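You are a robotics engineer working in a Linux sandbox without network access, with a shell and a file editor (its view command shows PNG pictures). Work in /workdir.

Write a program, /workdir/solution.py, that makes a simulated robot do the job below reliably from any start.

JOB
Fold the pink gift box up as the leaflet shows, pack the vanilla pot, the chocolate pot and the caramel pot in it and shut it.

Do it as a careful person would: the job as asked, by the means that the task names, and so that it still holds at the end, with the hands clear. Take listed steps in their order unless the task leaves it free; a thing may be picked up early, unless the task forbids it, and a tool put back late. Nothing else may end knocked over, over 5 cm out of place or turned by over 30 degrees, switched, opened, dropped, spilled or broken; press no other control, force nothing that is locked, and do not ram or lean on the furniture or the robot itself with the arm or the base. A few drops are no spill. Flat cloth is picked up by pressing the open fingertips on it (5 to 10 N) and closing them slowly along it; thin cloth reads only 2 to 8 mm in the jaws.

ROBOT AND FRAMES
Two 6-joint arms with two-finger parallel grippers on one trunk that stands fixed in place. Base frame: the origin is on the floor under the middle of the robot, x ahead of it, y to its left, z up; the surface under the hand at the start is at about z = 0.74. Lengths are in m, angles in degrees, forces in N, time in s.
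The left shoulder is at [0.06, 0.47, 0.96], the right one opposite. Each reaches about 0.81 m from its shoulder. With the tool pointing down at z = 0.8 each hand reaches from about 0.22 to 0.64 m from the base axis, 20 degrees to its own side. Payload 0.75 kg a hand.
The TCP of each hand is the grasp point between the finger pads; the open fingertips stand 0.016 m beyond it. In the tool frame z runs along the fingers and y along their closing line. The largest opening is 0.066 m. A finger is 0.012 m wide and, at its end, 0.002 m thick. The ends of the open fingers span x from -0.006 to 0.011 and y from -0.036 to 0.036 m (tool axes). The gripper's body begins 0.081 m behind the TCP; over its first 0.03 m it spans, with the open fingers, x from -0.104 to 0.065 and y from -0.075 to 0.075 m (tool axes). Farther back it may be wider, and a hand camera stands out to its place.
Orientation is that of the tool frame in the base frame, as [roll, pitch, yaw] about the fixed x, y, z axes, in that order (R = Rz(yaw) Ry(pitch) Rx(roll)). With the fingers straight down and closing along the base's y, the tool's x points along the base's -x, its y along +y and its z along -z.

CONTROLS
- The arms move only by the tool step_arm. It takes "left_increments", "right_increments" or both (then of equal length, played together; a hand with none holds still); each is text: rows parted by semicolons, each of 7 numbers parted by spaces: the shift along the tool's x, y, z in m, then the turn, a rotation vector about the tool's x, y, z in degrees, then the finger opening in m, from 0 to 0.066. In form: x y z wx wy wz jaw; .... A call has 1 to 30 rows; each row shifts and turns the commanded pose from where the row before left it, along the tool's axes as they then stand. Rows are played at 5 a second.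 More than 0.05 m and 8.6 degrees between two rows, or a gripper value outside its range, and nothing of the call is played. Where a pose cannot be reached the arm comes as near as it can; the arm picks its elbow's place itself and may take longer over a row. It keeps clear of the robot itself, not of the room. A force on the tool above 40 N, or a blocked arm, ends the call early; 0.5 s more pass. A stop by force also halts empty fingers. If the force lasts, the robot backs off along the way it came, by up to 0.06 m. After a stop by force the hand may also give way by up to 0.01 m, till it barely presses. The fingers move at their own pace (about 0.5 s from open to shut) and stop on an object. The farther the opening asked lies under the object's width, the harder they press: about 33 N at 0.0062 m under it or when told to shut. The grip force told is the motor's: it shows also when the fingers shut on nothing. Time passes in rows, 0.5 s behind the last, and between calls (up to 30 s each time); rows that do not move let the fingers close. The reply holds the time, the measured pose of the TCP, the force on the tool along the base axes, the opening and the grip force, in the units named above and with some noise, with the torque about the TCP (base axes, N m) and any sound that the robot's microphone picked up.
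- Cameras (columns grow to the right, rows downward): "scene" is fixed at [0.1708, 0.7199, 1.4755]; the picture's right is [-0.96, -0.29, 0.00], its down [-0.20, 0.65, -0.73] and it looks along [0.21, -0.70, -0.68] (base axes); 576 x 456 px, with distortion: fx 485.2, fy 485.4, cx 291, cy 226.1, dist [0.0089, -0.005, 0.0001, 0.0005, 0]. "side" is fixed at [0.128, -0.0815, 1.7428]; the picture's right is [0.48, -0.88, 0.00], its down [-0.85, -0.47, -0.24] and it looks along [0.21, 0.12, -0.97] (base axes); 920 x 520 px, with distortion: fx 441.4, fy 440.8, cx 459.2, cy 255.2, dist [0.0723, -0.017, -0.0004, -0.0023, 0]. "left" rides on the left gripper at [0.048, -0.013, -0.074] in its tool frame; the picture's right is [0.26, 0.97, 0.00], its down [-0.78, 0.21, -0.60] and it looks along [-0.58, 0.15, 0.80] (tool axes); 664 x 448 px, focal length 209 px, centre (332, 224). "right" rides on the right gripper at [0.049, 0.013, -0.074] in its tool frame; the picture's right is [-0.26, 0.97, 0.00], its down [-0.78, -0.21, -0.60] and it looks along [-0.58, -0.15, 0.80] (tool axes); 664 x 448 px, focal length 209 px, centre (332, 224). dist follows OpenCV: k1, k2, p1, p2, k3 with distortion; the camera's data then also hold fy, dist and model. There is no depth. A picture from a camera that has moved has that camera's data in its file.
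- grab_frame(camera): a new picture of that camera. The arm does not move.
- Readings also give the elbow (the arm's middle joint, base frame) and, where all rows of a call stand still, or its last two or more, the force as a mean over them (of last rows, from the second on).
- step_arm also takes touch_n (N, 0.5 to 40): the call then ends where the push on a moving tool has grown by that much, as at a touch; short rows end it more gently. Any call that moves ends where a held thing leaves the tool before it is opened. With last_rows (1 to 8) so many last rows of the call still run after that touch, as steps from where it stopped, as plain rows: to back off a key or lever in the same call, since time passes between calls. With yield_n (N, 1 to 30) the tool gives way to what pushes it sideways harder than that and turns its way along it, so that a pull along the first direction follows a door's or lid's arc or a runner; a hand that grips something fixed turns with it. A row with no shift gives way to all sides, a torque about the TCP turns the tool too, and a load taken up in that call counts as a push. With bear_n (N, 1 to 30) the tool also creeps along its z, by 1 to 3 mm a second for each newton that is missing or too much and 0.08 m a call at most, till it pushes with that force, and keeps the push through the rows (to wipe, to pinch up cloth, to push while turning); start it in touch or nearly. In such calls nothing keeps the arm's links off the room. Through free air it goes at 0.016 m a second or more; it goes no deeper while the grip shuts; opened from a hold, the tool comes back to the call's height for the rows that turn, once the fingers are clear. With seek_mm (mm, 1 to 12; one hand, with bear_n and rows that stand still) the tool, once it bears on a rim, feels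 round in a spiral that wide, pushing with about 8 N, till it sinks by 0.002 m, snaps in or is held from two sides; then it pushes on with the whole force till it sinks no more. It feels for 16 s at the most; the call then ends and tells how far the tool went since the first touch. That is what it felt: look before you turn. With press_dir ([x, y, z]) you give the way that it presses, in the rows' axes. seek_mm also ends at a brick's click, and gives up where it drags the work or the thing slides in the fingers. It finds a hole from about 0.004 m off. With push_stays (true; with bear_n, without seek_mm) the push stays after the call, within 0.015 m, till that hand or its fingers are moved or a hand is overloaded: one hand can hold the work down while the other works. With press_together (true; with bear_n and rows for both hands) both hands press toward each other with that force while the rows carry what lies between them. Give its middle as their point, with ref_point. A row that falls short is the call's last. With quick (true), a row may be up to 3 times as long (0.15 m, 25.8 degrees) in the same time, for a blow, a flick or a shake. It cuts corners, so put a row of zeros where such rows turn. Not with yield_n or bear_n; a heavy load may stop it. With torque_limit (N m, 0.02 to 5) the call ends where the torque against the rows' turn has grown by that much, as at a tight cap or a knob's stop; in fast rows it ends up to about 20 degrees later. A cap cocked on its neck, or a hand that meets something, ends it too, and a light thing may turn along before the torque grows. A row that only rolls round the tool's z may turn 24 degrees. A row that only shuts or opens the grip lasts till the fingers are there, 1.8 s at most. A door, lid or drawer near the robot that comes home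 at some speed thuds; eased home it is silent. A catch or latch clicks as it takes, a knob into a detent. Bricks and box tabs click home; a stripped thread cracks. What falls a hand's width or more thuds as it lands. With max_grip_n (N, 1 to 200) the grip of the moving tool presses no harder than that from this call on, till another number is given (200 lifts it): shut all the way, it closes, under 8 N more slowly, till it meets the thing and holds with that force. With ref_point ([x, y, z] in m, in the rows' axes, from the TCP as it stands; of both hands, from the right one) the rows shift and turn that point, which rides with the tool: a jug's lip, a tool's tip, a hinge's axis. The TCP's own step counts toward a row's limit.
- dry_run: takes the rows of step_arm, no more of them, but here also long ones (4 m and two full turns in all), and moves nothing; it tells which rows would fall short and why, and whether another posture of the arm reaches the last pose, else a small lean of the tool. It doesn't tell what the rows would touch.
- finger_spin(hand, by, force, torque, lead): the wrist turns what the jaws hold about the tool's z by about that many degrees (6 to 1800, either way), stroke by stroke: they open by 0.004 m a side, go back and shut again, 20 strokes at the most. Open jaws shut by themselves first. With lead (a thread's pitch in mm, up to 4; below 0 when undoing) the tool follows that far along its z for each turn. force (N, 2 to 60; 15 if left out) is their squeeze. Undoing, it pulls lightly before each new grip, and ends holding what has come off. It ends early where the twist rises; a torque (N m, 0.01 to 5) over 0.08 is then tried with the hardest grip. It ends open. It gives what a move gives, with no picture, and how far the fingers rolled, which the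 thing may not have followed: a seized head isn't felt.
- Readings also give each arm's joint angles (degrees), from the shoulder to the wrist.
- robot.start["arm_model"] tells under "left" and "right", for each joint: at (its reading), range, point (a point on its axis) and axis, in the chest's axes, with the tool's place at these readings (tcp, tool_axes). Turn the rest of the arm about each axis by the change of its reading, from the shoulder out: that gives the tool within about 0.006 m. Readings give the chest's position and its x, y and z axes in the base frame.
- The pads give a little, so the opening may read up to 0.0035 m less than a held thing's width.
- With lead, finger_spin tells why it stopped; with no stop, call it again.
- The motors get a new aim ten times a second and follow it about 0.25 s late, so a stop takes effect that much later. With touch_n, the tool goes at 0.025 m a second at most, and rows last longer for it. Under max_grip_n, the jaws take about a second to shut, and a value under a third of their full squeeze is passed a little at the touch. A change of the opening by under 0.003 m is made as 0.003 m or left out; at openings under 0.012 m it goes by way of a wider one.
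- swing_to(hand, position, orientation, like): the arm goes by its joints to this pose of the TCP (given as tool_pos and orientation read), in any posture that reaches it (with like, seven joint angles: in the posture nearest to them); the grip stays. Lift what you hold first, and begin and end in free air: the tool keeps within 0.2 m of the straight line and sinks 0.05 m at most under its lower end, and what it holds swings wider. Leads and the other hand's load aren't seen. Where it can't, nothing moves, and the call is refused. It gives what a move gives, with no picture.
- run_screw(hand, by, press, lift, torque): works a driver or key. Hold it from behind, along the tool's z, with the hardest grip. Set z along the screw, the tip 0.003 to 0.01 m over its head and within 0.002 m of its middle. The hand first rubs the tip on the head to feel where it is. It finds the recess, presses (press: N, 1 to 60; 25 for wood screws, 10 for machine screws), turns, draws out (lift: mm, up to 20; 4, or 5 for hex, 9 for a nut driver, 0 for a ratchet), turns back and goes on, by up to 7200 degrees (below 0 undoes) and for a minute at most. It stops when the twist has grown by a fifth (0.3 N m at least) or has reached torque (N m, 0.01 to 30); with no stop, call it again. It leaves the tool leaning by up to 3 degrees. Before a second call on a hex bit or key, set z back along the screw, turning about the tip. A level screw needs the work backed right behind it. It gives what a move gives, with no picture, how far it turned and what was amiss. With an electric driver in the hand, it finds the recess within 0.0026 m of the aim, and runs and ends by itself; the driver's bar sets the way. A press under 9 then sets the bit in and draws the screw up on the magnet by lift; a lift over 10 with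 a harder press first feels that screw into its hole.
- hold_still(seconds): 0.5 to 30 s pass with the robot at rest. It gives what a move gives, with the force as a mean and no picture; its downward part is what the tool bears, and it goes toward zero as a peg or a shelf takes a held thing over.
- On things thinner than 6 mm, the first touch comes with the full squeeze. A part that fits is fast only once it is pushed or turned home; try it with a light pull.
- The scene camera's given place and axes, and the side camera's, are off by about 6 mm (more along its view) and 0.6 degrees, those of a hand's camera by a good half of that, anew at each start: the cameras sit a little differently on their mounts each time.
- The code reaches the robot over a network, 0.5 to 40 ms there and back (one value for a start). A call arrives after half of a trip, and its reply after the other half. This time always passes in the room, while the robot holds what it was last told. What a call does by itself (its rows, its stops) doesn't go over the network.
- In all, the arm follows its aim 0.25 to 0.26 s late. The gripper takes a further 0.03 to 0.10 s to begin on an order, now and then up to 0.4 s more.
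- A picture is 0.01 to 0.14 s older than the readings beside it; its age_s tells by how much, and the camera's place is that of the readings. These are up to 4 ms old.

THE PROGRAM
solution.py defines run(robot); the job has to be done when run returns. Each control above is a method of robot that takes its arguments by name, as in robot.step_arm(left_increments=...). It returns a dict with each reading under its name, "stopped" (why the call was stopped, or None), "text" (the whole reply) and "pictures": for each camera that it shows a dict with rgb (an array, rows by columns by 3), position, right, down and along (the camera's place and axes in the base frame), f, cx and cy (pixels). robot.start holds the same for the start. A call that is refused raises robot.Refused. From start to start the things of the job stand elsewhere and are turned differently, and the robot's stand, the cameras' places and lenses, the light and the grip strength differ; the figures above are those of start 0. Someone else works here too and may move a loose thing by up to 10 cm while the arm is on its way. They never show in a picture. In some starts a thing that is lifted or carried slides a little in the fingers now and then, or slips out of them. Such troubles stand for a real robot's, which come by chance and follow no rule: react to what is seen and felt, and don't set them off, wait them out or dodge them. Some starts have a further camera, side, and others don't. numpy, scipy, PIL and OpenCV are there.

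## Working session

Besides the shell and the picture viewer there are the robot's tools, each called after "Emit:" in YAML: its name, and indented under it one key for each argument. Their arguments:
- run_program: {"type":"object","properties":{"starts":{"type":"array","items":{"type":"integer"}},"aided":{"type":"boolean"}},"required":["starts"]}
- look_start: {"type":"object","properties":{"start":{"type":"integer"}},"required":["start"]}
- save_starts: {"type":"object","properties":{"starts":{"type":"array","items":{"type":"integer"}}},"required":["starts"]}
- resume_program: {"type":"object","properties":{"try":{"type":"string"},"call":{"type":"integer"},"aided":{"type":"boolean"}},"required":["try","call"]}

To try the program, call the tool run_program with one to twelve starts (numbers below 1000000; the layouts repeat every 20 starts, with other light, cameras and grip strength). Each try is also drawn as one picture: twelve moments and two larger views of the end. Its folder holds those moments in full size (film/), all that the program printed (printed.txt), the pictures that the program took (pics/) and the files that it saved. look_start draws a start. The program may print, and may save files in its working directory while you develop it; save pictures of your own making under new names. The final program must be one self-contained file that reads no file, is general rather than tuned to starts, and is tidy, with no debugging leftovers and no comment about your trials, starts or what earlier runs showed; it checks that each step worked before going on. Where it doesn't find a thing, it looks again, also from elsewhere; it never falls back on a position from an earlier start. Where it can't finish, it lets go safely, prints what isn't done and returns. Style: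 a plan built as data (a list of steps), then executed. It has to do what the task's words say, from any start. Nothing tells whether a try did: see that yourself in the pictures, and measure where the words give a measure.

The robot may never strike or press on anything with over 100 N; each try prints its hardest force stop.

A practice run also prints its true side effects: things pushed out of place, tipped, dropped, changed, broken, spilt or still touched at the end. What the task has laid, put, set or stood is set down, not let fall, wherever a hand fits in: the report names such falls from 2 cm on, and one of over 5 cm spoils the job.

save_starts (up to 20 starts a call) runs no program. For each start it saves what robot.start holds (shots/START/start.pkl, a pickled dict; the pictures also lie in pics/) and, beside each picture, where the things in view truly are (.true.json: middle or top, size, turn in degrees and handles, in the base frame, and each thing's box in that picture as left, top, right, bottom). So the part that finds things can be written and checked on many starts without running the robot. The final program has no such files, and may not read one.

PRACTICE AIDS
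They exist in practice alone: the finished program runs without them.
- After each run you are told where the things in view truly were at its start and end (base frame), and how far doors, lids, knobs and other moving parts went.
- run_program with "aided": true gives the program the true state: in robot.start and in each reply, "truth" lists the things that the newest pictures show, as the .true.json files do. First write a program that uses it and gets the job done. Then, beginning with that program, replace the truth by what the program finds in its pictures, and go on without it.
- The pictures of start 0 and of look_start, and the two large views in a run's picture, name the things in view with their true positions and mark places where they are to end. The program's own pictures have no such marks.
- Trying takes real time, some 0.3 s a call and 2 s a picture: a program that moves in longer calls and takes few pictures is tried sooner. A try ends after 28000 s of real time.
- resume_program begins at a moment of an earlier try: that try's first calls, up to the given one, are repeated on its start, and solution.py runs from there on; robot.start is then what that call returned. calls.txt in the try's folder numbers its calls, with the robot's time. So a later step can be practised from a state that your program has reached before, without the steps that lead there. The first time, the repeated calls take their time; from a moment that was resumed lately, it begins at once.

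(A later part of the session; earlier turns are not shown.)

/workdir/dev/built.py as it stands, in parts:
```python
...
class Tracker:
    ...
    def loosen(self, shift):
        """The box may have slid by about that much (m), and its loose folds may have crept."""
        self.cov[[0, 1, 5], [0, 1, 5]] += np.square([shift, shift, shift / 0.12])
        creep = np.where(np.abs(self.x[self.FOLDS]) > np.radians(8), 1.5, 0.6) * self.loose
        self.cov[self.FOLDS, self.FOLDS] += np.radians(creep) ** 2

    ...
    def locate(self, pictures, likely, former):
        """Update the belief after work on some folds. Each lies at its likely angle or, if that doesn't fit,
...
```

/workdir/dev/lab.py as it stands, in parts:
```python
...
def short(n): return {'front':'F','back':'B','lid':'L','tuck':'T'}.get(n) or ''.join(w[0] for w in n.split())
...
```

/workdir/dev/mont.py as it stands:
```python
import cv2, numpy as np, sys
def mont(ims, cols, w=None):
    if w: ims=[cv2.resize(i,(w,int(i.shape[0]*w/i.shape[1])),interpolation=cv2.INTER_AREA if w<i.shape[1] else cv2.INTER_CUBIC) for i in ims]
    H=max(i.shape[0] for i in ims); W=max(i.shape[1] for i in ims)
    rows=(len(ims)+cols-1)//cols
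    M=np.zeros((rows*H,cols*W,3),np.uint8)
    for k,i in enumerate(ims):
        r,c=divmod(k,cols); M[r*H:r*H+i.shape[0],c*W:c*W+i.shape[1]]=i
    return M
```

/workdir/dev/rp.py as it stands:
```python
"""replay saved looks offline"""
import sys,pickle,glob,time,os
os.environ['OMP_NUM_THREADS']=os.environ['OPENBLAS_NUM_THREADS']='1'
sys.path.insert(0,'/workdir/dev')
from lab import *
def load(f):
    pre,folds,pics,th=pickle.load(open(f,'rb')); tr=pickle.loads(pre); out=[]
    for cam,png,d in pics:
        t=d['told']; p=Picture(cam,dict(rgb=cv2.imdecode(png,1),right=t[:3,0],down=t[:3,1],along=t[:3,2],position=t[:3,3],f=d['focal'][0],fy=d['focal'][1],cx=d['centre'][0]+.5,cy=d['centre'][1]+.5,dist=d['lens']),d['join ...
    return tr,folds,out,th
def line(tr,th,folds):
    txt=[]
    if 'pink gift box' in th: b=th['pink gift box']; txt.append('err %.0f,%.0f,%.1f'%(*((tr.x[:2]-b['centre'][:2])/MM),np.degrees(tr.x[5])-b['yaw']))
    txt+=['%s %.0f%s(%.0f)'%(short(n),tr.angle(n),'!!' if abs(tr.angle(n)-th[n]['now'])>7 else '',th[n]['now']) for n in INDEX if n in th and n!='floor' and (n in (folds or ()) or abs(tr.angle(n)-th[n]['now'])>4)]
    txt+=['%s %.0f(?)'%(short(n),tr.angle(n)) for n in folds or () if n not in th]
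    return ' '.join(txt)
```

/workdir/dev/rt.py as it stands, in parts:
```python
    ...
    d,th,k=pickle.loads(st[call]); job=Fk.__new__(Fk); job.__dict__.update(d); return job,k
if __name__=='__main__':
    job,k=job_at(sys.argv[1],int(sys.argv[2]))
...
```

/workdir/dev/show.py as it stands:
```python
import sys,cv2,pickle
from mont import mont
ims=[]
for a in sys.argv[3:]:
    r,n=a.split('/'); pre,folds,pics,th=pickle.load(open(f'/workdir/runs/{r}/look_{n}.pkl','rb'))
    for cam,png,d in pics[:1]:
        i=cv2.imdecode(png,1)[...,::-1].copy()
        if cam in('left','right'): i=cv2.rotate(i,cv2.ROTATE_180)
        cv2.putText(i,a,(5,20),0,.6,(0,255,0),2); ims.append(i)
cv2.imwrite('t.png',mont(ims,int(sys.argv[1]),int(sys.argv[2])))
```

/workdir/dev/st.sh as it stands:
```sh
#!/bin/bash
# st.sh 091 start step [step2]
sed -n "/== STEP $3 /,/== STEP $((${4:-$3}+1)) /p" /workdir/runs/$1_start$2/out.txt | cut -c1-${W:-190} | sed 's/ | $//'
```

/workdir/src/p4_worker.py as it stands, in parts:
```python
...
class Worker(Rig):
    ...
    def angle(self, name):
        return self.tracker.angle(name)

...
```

```bash
cd /workdir && W=150 dev/st.sh 096 22 21 | sed -n '16,40p'; ls runs/096_start22/look_3[5-9]* runs/096_start22/look_4*; cd dev; python3 show.py 3 640 096_start22/339 096_start22/354 096_start22/356 096_start22/358 096_start22/360 096_start22/362
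```

```text
352 look carry_out:59 l 79/82 r 110/117 s 70/70 err -1,1,-0.2 L -39(-40) lt 92(86) lw 12(16)
353 hover_over:83 r 183,2,107 e0.2,-0.8,-0.8 j66.0/0
354 look sight_pots:49 r 211/214 err -1,-0,-0.1 lt 92(86)
355 hover_over:83 r 182,2,157 e0.6,0.2,-0.6 j66.0/0
356 look sight_pots:49 r 235/239 err -1,-0,-0.1 lt 92(86)
357 hover_over:83 r 182,2,207 e2.3,1.5,0.7 j66.0/0
358 look sight_pots:49 r 245/257 err -1,-0,-0.1 lt 92(86)
359 hover_over:83 r 182,2,207 e-2.0,1.2,4.3 j66.0/0
360 look sight_pots:49 r 241/258 err -1,-0,-0.1 lt 92(86)
361 hover_over:83 r 182,2,207 e-0.7,-0.3,-1.8 j66.0/0
362 look sight_pots:49 r 239/255 err -2,-0,-0.1 lt 92(86)
363 hover_over:83 r 182,2,207 e0.7,-0.9,-1.9 j66.0/0
364 look sight_pots:49 r 242/255 err -2,-0,-0.1 lt 92(86)
365 hover_over:83 r 182,2,207 e1.5,-0.0,-1.1 j66.0/0
366 look sight_pots:49 r 241/257 err -2,-0,-0.1 lt 92(86)
367 hover_over:83 r 182,2,207 e0.2,-0.4,0.2 j66.0/0
368 look sight_pots:49 r 241/256 err -2,-0,-0.1 lt 92(86)
>>   pack the chocolate pot: the chocolate pot is not in sight
369 let_go:43 r 221,-22,181 e-1.1,0.3,1.0 j66.0/0
372 look carry_out:59 l 78/81 r 109/116 s 68/68 err -1,1,-0.1 L -43(-40) lt 92(86) lw 16(16)
373 hover_over:83 r 183,2,107 e0.1,0.2,0.6 j66.0/0
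374 look sight_pots:49 r 209/213 err -2,-1,-0.1 lt 92(86)
375 hover_over:83 r 181,2,157 e-0.4,-0.2,-0.8 j66.0/0
376 look sight_pots:49 r 228/236 err -1,-1,-0.2 lt 92(86)
377 hover_over:83 r 181,2,207 e-0.0,-0.4,-0.2 j66.0/0
runs/096_start22/look_352.pkl
runs/096_start22/look_354.pkl
runs/096_start22/look_356.pkl
runs/096_start22/look_358.pkl
runs/096_start22/look_360.pkl
runs/096_start22/look_362.pkl
runs/096_start22/look_364.pkl
runs/096_start22/look_366.pkl
runs/096_start22/look_368.pkl
runs/096_start22/look_372.pkl
runs/096_start22/look_374.pkl
runs/096_start22/look_376.pkl
runs/096_start22/look_378.pkl
runs/096_start22/look_380.pkl
runs/096_start22/look_382.pkl
runs/096_start22/look_384.pkl
runs/096_start22/look_386.pkl
runs/096_start22/look_388.pkl
runs/096_start22/look_392.pkl
runs/096_start22/look_394.pkl
runs/096_start22/look_396.pkl
runs/096_start22/look_398.pkl
runs/096_start22/look_400.pkl
runs/096_start22/look_402.pkl
runs/096_start22/look_404.pkl
runs/096_start22/look_406.pkl
runs/096_start22/look_408.pkl
runs/096_start22/look_412.pkl
```

View /workdir/dev/t.png

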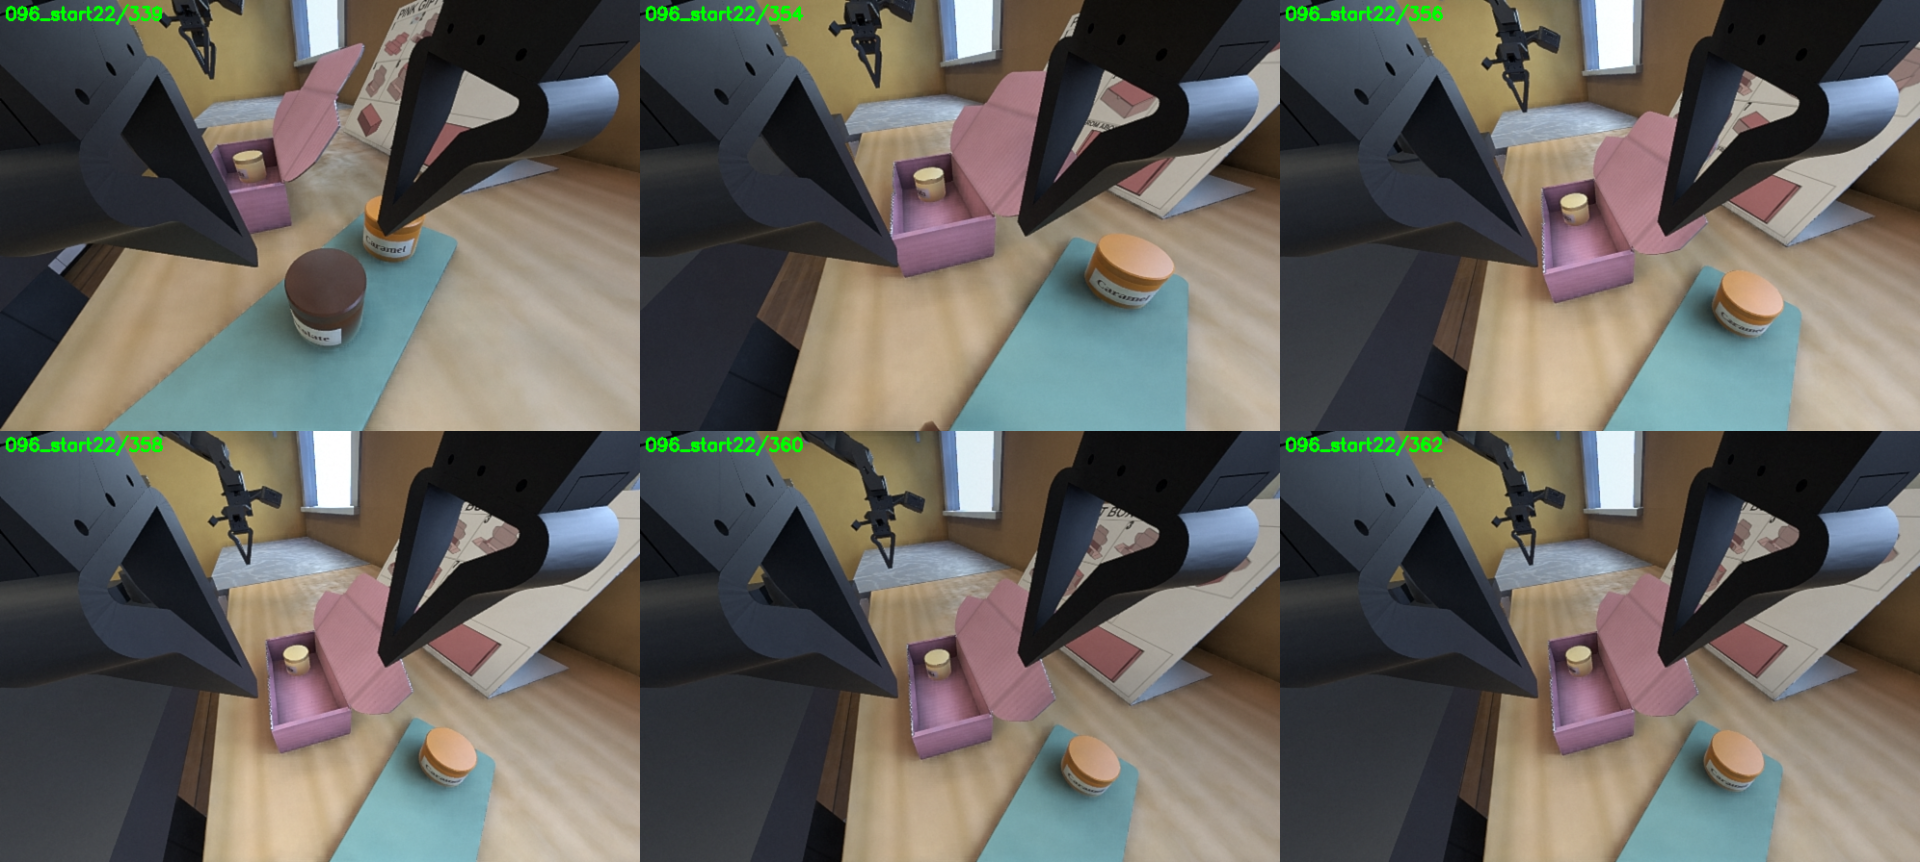

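```bash
cd /workdir && python3 - <<'EOF'
import cv2,pickle,sys
sys.path.insert(0,'dev')
from mont import mont
pre,folds,pics,th=pickle.load(open('runs/096_start22/look_372.pkl','rb'))
ims=[]
for cam,png,d in pics[1:]:
    i=cv2.imdecode(png,1)[...,::-1].copy()
    if cam in('left','right'): i=cv2.rotate(i,cv2.ROTATE_180)
    ims.append(cv2.resize(i,None,fx=1.4,fy=1.4))
cv2.imwrite('dev/t.png',mont(ims,2,930))
print({k:v for k,v in th.items() if 'pot' in k})
EOF
grep -h "chocolate" runs/096_start22/out.txt | head -3; grep -h "cho " runs/096_start22/out.txt | cut -c1-160 | tail -5
```

```text
{'vanilla pot': {'name': 'vanilla pot', 'centre': [0.356, 0.128, 0.763], 'size': [0.049, 0.049, 0.043], 'yaw': -77.0, 'tilt': 0, 'foot_top_z': [0.742, 0.785]}, 'chocolate pot': {'name': 'chocolate pot', 'centre': [0.292, -0.189, 0.774], 'size': [0.049, 0.049, 0.043], 'yaw': -60.0, 'tilt': 89, 'foot_top_z': [0.749, 0.8]}, 'caramel pot': {'name': 'caramel pot', 'centre': [0.474, -0.122, 0.771], 'size': [0.049, 0.049, 0.043], 'yaw': -48.0, 'tilt': 0, 'foot_top_z': [0.75, 0.793]}, 'pot board': {'name': 'pot board', 'centre': [0.396, -0.167, 0.745], 'size': [0.1, 0.28, 0.01], 'yaw': -60.0, 'tilt': 0, 'foot_top_z': [0.74, 0.75]}}
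== STEP 21 pack the chocolate pot @ 335 14:58
>>   pack the chocolate pot: stopped in row 6 (right hand): the held thing left the tool; the commanded pose is now the measured one
>>   pack the chocolate pot: the chocolate pot is not in sight
pots cho -1,2,1 car -2,2,1 van -1,1,1
pots cho -3,-3,1 car -2,2,1 van -1,0,-0
344 carry_pot:110 r 230,62,98 e0.8,0.5,-0.2 j47.4/24 | cho 395,-168,832 t0
347 carry_pot:111 r -2,1,98 e185.6,-0.6,0.8 j31.5/0 | cho 292,-189,774 t89
pots cho 45,74,-2 car -3,-1,1 van -1,0,-0
```

View /workdir/dev/t.png

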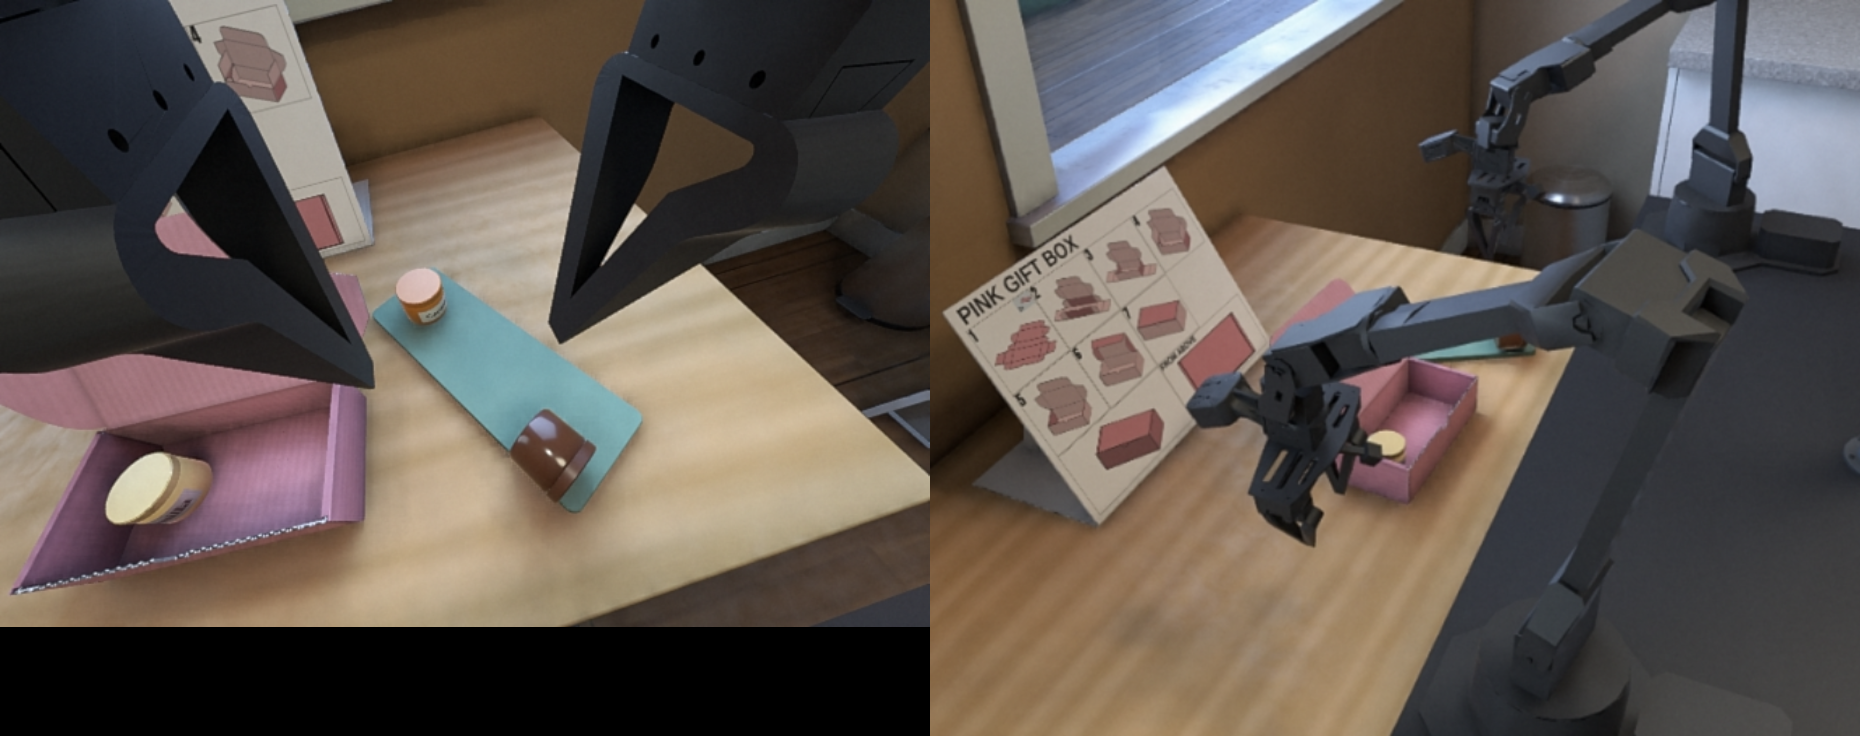

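```bash
cd /workdir && cp -r src dev/src_096 && nproc && cat > dev/t3.py <<'EOF'
"""per-fold carried match after the plain fit, over saved looks"""
from rp import *
from multiprocessing import Pool
def one(f):
    tr,folds,pics,th=load(f); folds=dict(folds or {})
    tr.loosen(2*MM); fit=tr.locate(pics,folds,{n:tr.angle(n) for n in folds})
    out=[]
    for i,p in enumerate(PANELS[1:],1):
        own=fit.found[CARRIES[i,fit.found[:,0]],1]
        if tr.loose[i-1] and len(own)>=15 and own.mean()<.5:
            out.append('%s %d/%d %s'%(short(p.name),own.sum(),len(own),('%.0f(%.0f)'%(tr.angle(p.name),th[p.name]['now'])) if p.name in th else ''))
    return f[14:].replace('/look','').replace('.pkl',''),len(pics),round(fit.match,2),out
if __name__=='__main__':
    fs=sorted(glob.glob('/workdir/runs/096_*/look_*.pkl')); fs=[f for f in fs if not('start29' in f and int(f[-7:-4])>420)]
    t=time.time()
    with Pool() as p: R=p.map(one,fs,4)
    print(len(R),time.time()-t)
    for r in R:
        if r[3] or r[2]<.68: print(*r)
EOF
cd dev && python3 t3.py
```

```text
2
795 470.82454228401184
096_start22_009 2 0.89 ['F 23/47 ']
096_start22_012 2 0.77 ['F 11/35 ', 'lfe 5/16 -0(-0)', 'rfe 6/17 -0(-0)']
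096_start22_019 2 0.89 ['F 20/44 ', 'rfe 9/20 -0(0)']
096_start22_022 2 0.82 ['F 12/36 ', 'lfe 6/17 -0(0)', 'rfe 6/17 0(0)']
096_start22_120 1 0.84 ['F 27/61 88(87)']
096_start22_130 1 0.81 ['F 20/41 86(87)']
096_start22_143 2 0.91 ['T 0/19 -1(0)']
096_start22_148 1 0.9 ['L 6/17 ', 'lw 6/17 14(12)']
096_start22_181 1 0.83 ['rw 16/35 -2(0)']
096_start22_246 2 0.86 ['rw 11/44 -1(0)']
096_start22_272 2 0.74 ['lw 8/23 11(13)']
096_start23_012 2 0.83 ['F 13/36 ', 'lfe 7/17 -0(-0)', 'rfe 6/17 0(-0)']
096_start23_019 2 0.85 ['F 28/62 ', 'lfe 17/37 -0(0)']
096_start23_022 2 0.82 ['F 12/36 ', 'lfe 6/17 -0(0)', 'rfe 6/17 0(0)']
096_start23_029 2 0.88 ['F 24/49 ']
096_start23_032 2 0.84 ['F 12/36 ', 'lfe 6/17 -0(0)', 'rfe 6/17 0(0)']
096_start23_113 1 0.83 ['F 19/60 89(88)']
096_start23_171 3 0.23 ['F 25/73 91(73)', 'B 23/110 72(71)', 'L 15/84 ', 'T 10/56 ', 'lbe 7/22 ', 'lo 13/95 0(-0)', 'li 13/55 26(25)', 'lw 0/18 ', 'ro 1/18 0(1)']
096_start23_192 1 0.8 ['L 25/53 ', 'rw 15/34 ']
096_start23_204 2 0.83 ['T 33/74 ', 'rw 15/35 ']
096_start23_219 2 0.92 ['T 14/38 -1(0)']
096_start24_009 2 0.85 ['F 24/58 ', 'lfe 9/29 -0(-0)']
096_start24_012 2 0.83 ['F 13/36 ', 'lfe 5/16 -0(-0)', 'rfe 8/18 0(-0)']
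096_start24_019 2 0.86 ['F 24/55 ', 'lfe 9/26 -0(0)']
096_start24_022 2 0.84 ['F 12/35 ', 'lfe 5/15 -0(0)', 'rfe 7/18 0(0)']
096_start24_100 1 0.79 ['F 20/61 88(87)']
096_start24_164 1 0.78 ['rw 7/35 0(0)']
096_start25_009 2 0.88 ['F 22/46 ', 'rfe 10/21 0(-0)']
096_start25_012 2 0.75 ['F 9/33 ', 'lfe 5/16 -0(-0)', 'rfe 4/15 0(-0)']
096_start25_019 2 0.88 ['F 19/43 ', 'lfe 10/21 -0(0)', 'rfe 9/20 0(0)']
096_start25_022 2 0.75 ['F 9/33 ', 'lfe 5/16 -0(0)', 'rfe 4/15 0(0)']
096_start25_184 1 0.84 ['rw 15/31 ']
096_start25_402 2 0.68 ['L 44/95 44(42)', 'T 1/51 70(65)']
096_start26_012 2 0.83 ['F 12/35 ', 'lfe 4/15 -0(-0)', 'rfe 8/18 -0(-0)']
096_start26_019 2 0.88 ['rfe 10/21 -0(0)']
096_start26_022 2 0.84 ['F 11/33 ', 'rfe 7/17 0(0)']
096_start26_118 2 0.92 ['lo 8/17 ']
096_start26_138 1 0.8 ['F 20/42 87(88)']
096_start27_009 2 0.88 ['F 19/43 ', 'lfe 9/20 -0(-0)', 'rfe 10/21 0(-0)']
096_start27_012 2 0.77 ['F 10/33 ', 'lfe 5/16 -0(-0)', 'rfe 5/15 0(-0)']
096_start27_019 2 0.88 ['F 20/44 ', 'rfe 9/20 0(0)']
096_start27_022 2 0.75 ['F 8/31 ', 'rfe 5/15 0(0)']
096_start27_139 1 0.78 ['F 19/60 88(88)']
096_start27_196 3 0.28 ['F 40/108 84(75)', 'B 22/63 71(70)', 'L 13/42 ', 'lfe 9/29 87(95)', 'lbe 8/19 87(86)', 'lo 10/94 ', 'li 10/53 20(22)', 'lw 0/17 ']
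096_start28_009 2 0.88 ['F 21/47 ', 'lfe 11/24 -0(-0)', 'rfe 10/21 -0(-0)']
096_start28_012 2 0.8 ['F 9/33 ', 'lfe 5/16 -0(-0)', 'rfe 4/15 0(-0)']
096_start28_019 2 0.87 ['F 15/41 ', 'lfe 9/22 -0(0)', 'rfe 6/17 0(0)']
096_start28_022 2 0.78 ['F 9/33 ', 'lfe 5/16 -0(0)', 'rfe 4/15 0(0)']
096_start28_051 1 0.84 ['rfe 4/15 -0(0)']
096_start28_112 1 0.86 ['F 28/60 90(89)']
096_start28_205 1 0.94 ['B 8/17 68(68)']
096_start28_499 2 0.7 ['L 35/88 48(45)', 'T 1/53 67(63)']
096_start29_009 2 0.88 ['F 19/43 ', 'lfe 10/21 -0(-0)', 'rfe 9/20 0(-0)']
096_start29_012 2 0.8 ['F 10/34 ', 'lfe 5/16 -0(-0)', 'rfe 5/16 0(-0)']
096_start29_019 2 0.88 ['F 19/43 ', 'lfe 10/21 -0(0)', 'rfe 9/20 0(0)']
096_start29_022 2 0.8 ['F 10/33 ', 'lfe 6/16 -0(0)', 'rfe 4/15 0(0)']
096_start29_159 3 0.2 ['F 45/134 95(71)', 'B 4/66 72(70)', 'L 1/43 ', 'T 1/23 ', 'lfe 4/22 97(100)', 'lbe 2/19 ', 'lo 9/111 1(0)', 'li 9/70 24(24)', 'lw 0/20 ']
096_start29_169 2 0.72 ['lw 10/31 11(13)']
096_start29_179 2 0.79 ['rw 13/28 ']
096_start29_189 2 0.75 ['rw 14/29 ']
096_start29_194 1 0.87 ['rw 17/35 -1(0)']
096_start29_208 1 0.82 ['L 16/45 ', 'rw 16/34 ']
096_start29_299 3 0.82 ['B 24/58 ', 'L 3/37 ', 'lw 3/15 ', 'ri 8/27 65(75)', 'rw 0/22 -1(-2)']
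096_start29_338 3 0.53 ['L 27/132 ', 'T 15/80 ', 'rw 12/35 ']
096_start29_342 3 0.77 ['L 0/38 ', 'rw 0/28 ']
096_start29_359 2 0.86 ['L 2/29 ', 'lw 2/28 ']
096_start29_385 3 0.62 ['L 0/81 ', 'T 0/33 ', 'lw 0/34 ']
096_start29_389 3 0.72 ['L 0/54 ', 'lw 0/34 11(13)']
096_start29_397 3 0.71 ['L 3/49 ', 'rw 3/29 -1(-1)']
096_start29_407 2 0.74 ['L 9/66 ', 'T 0/19 ', 'rw 4/35 ']
096_start29_412 3 0.61 ['L 10/142 17(-68)', 'T 0/61 ', 'lw 7/63 11(13)', 'rw 3/15 -1(-1)']
096_start29_416 3 0.58 ['L 9/149 17(-68)', 'T 0/50 ', 'lw 9/62 12(13)', 'rw 0/34 -1(-1)']
096_start30_009 2 0.88 ['F 19/47 ', 'rfe 8/23 0(-0)']
096_start30_012 2 0.8 ['F 11/35 ', 'lfe 5/16 -0(-0)', 'rfe 6/17 0(-0)']
096_start30_020 2 0.89 ['F 19/43 ', 'lfe 5/16 -0(0)']
096_start30_023 2 0.84 ['F 11/35 ', 'lfe 5/16 -0(0)', 'rfe 6/17 0(0)']
096_start30_030 2 0.89 ['F 20/44 ', 'lfe 7/18 -0(0)']
096_start30_033 2 0.83 ['F 11/35 ', 'lfe 5/16 -0(0)', 'rfe 6/17 0(0)']
096_start30_195 3 0.17 ['F 36/113 96(70)', 'B 16/183 69(70)', 'L 6/146 ', 'T 4/66 ', 'lfe 10/21 84(100)', 'lbe 9/33 ', 'lo 13/113 1(-0)', 'li 13/67 23(25)', 'lw 0/53 ', 'rfe 4/22 -9(-10)', 'ro 2/25 -1(1)', 'rw 2/23 ']
096_start30_202 1 0.87 ['rfe 4/18 ']
096_start30_216 1 0.85 ['rw 15/34 ']
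096_start30_228 2 0.88 ['rw 15/35 ']
096_start30_429 2 0.8 ['T 8/59 70(65)']
096_start30_450 3 0.83 ['T 49/104 75(105)']
096_start30_454 3 0.78 ['T 51/125 75(105)']
096_start31_009 2 0.87 ['F 15/42 ', 'lfe 8/21 -0(-0)', 'rfe 7/19 -0(-0)']
096_start31_012 2 0.76 ['F 9/33 ', 'lfe 5/16 -0(-0)', 'rfe 4/15 -0(-0)']
096_start31_019 2 0.88 ['F 13/38 ', 'lfe 9/21 -0(0)', 'rfe 4/15 -0(0)']
096_start31_022 2 0.75 ['F 8/32 ', 'lfe 4/15 -0(0)', 'rfe 4/15 -0(0)']
096_start31_029 2 0.88 ['F 20/44 ', 'rfe 9/20 -0(0)']
096_start31_032 2 0.75 ['F 9/33 ', 'lfe 5/16 -0(0)', 'rfe 4/15 -0(0)']
096_start31_203 1 0.86 ['rw 14/35 -1(0)']
096_start31_229 2 0.93 ['rw 15/31 ']
096_start31_314 2 0.83 ['T 29/60 ']
096_start31_442 2 0.83 ['T 16/64 65(62)']
096_start32_012 2 0.79 ['F 11/34 ', 'lfe 7/17 -0(-0)', 'rfe 4/15 0(-0)']
096_start32_019 2 0.89 ['F 22/46 ', 'lfe 10/21 -0(0)']
096_start32_022 2 0.82 ['F 13/35 ', 'lfe 7/17 -0(0)', 'rfe 6/16 0(0)']
096_start32_116 1 0.85 ['F 25/60 88(87)']
096_start32_177 1 0.79 ['rbe 9/20 0(-1)', 'rw 13/34 -1(0)']
096_start32_191 1 0.83 ['rw 15/32 ']
096_start32_410 2 0.73 ['T 3/49 67(64)']
096_start32_433 3 0.77 ['T 2/54 53(103)']
096_start33_009 2 0.88 ['F 19/43 ', 'lfe 10/21 -0(-0)', 'rfe 9/20 0(-0)']
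096_start33_012 2 0.75 ['F 8/32 ', 'lfe 4/15 -0(-0)', 'rfe 4/15 0(-0)']
096_start33_019 2 0.88 ['F 17/41 ', 'rfe 6/17 0(0)']
096_start33_022 2 0.76 ['F 8/32 ', 'lfe 4/15 -0(0)', 'rfe 4/15 0(0)']
096_start33_115 1 0.81 ['F 19/60 88(88)']
096_start33_146 1 0.88 ['lbe 8/20 -1(-6)']
096_start33_173 3 0.15 ['F 24/56 93(71)', 'B 11/147 73(73)', 'L 5/124 ', 'T 0/66 ', 'lfe 7/20 86(98)', 'lbe 5/20 ', 'lo 3/89 1(0)', 'li 3/55 26(26)', 'lw 0/21 ', 'rw 5/33 ']
096_start33_209 1 0.85 ['rbe 6/20 -1(-6)']
096_start33_461 3 0.8 ['T 2/57 52(104)']
096_start33_465 3 0.7 ['T 2/98 52(104)']
```

```bash
cd /workdir && for a in "23 171" "27 196" "29 159" "30 195" "33 173"; do set -- $a; grep -B9 "^$2 look" runs/096_start$1/out.txt | grep -E "box|look|STEP" | cut -c1-170; echo; done
```

```text
162 fold_ear:211 l -126,-22,30 e-10.2,3.4,0.7 j0.0/23 | box 356,179,742 -94 t0 F=96 lfe=35 lo=-2
163 fold_ear:211 l -101,-14,29 e-0.4,2.8,0.9 j0.0/23 | box 361,177,741 -97 t0 F=86 lfe=110 lo=-0
171 look fold_ear:214 l 115/119 s 92/121 r 55/68 err 1,3,0.6 F 72(73) lfe 98(97) | 

187 fold_ear:211 l -126,-22,30 e-11.7,3.4,0.5 j0.0/24 | box 361,184,741 -98 t0 F=96 lfe=31
188 fold_ear:211 l -101,-14,29 e-1.5,2.4,1.0 j0.0/24 | box 363,183,741 -99 t0 F=86 lfe=107
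196 look fold_ear:214 l 110/114 s 130/130 r 39/44 err 5,-1,0.1 F 75(75) lfe 88(95) | 

150 fold_ear:211 l -126,-21,29 e-10.3,-0.5,0.9 j0.0/19 | box 355,179,742 -95 t1 F=99 lfe=33 lo=-4 lt=4
151 fold_ear:211 l -101,-14,28 e-27.8,9.4,-0.3 j0.0/19 | box 363,174,743 -99 t1 lfe=37
152 fold_ear:211 l -73,-29,26 e-1.9,2.0,1.3 j0.0/20 | box 365,173,741 -100 t0 F=69 lfe=167 lo=0 lt=1
159 look fold_ear:214 l 113/117 s 132/157 r 45/51 err 1,-2,-0.5 F 72(71) lfe 100(100) | 

186 fold_ear:211 l -126,-22,30 e-13.1,2.9,-0.2 j0.0/25 | box 356,183,741 -94 t0 F=97 lfe=27
187 fold_ear:211 l -101,-14,29 e-4.2,1.6,0.4 j0.0/25 | box 361,180,741 -97 t0 F=84 lfe=108
195 look fold_ear:214 l 115/118 s 221/249 r 53/65 err -3,-1,-0.1 F 70(70) lfe 100(100) | 

164 fold_ear:211 l -126,-21,29 e-10.8,-0.2,-1.0 j0.0/25 | box 356,173,741 -96 t0 F=96 lfe=31
165 fold_ear:211 l -101,-14,28 e-0.7,-1.6,-1.5 j0.0/25 | box 364,169,741 -100 t0 F=85 lfe=118
173 look fold_ear:214 l 74/86 s 133/135 r 16/46 err 1,1,-0.5 F 71(71) lfe 98(98) rbe 0(-6) | 
```

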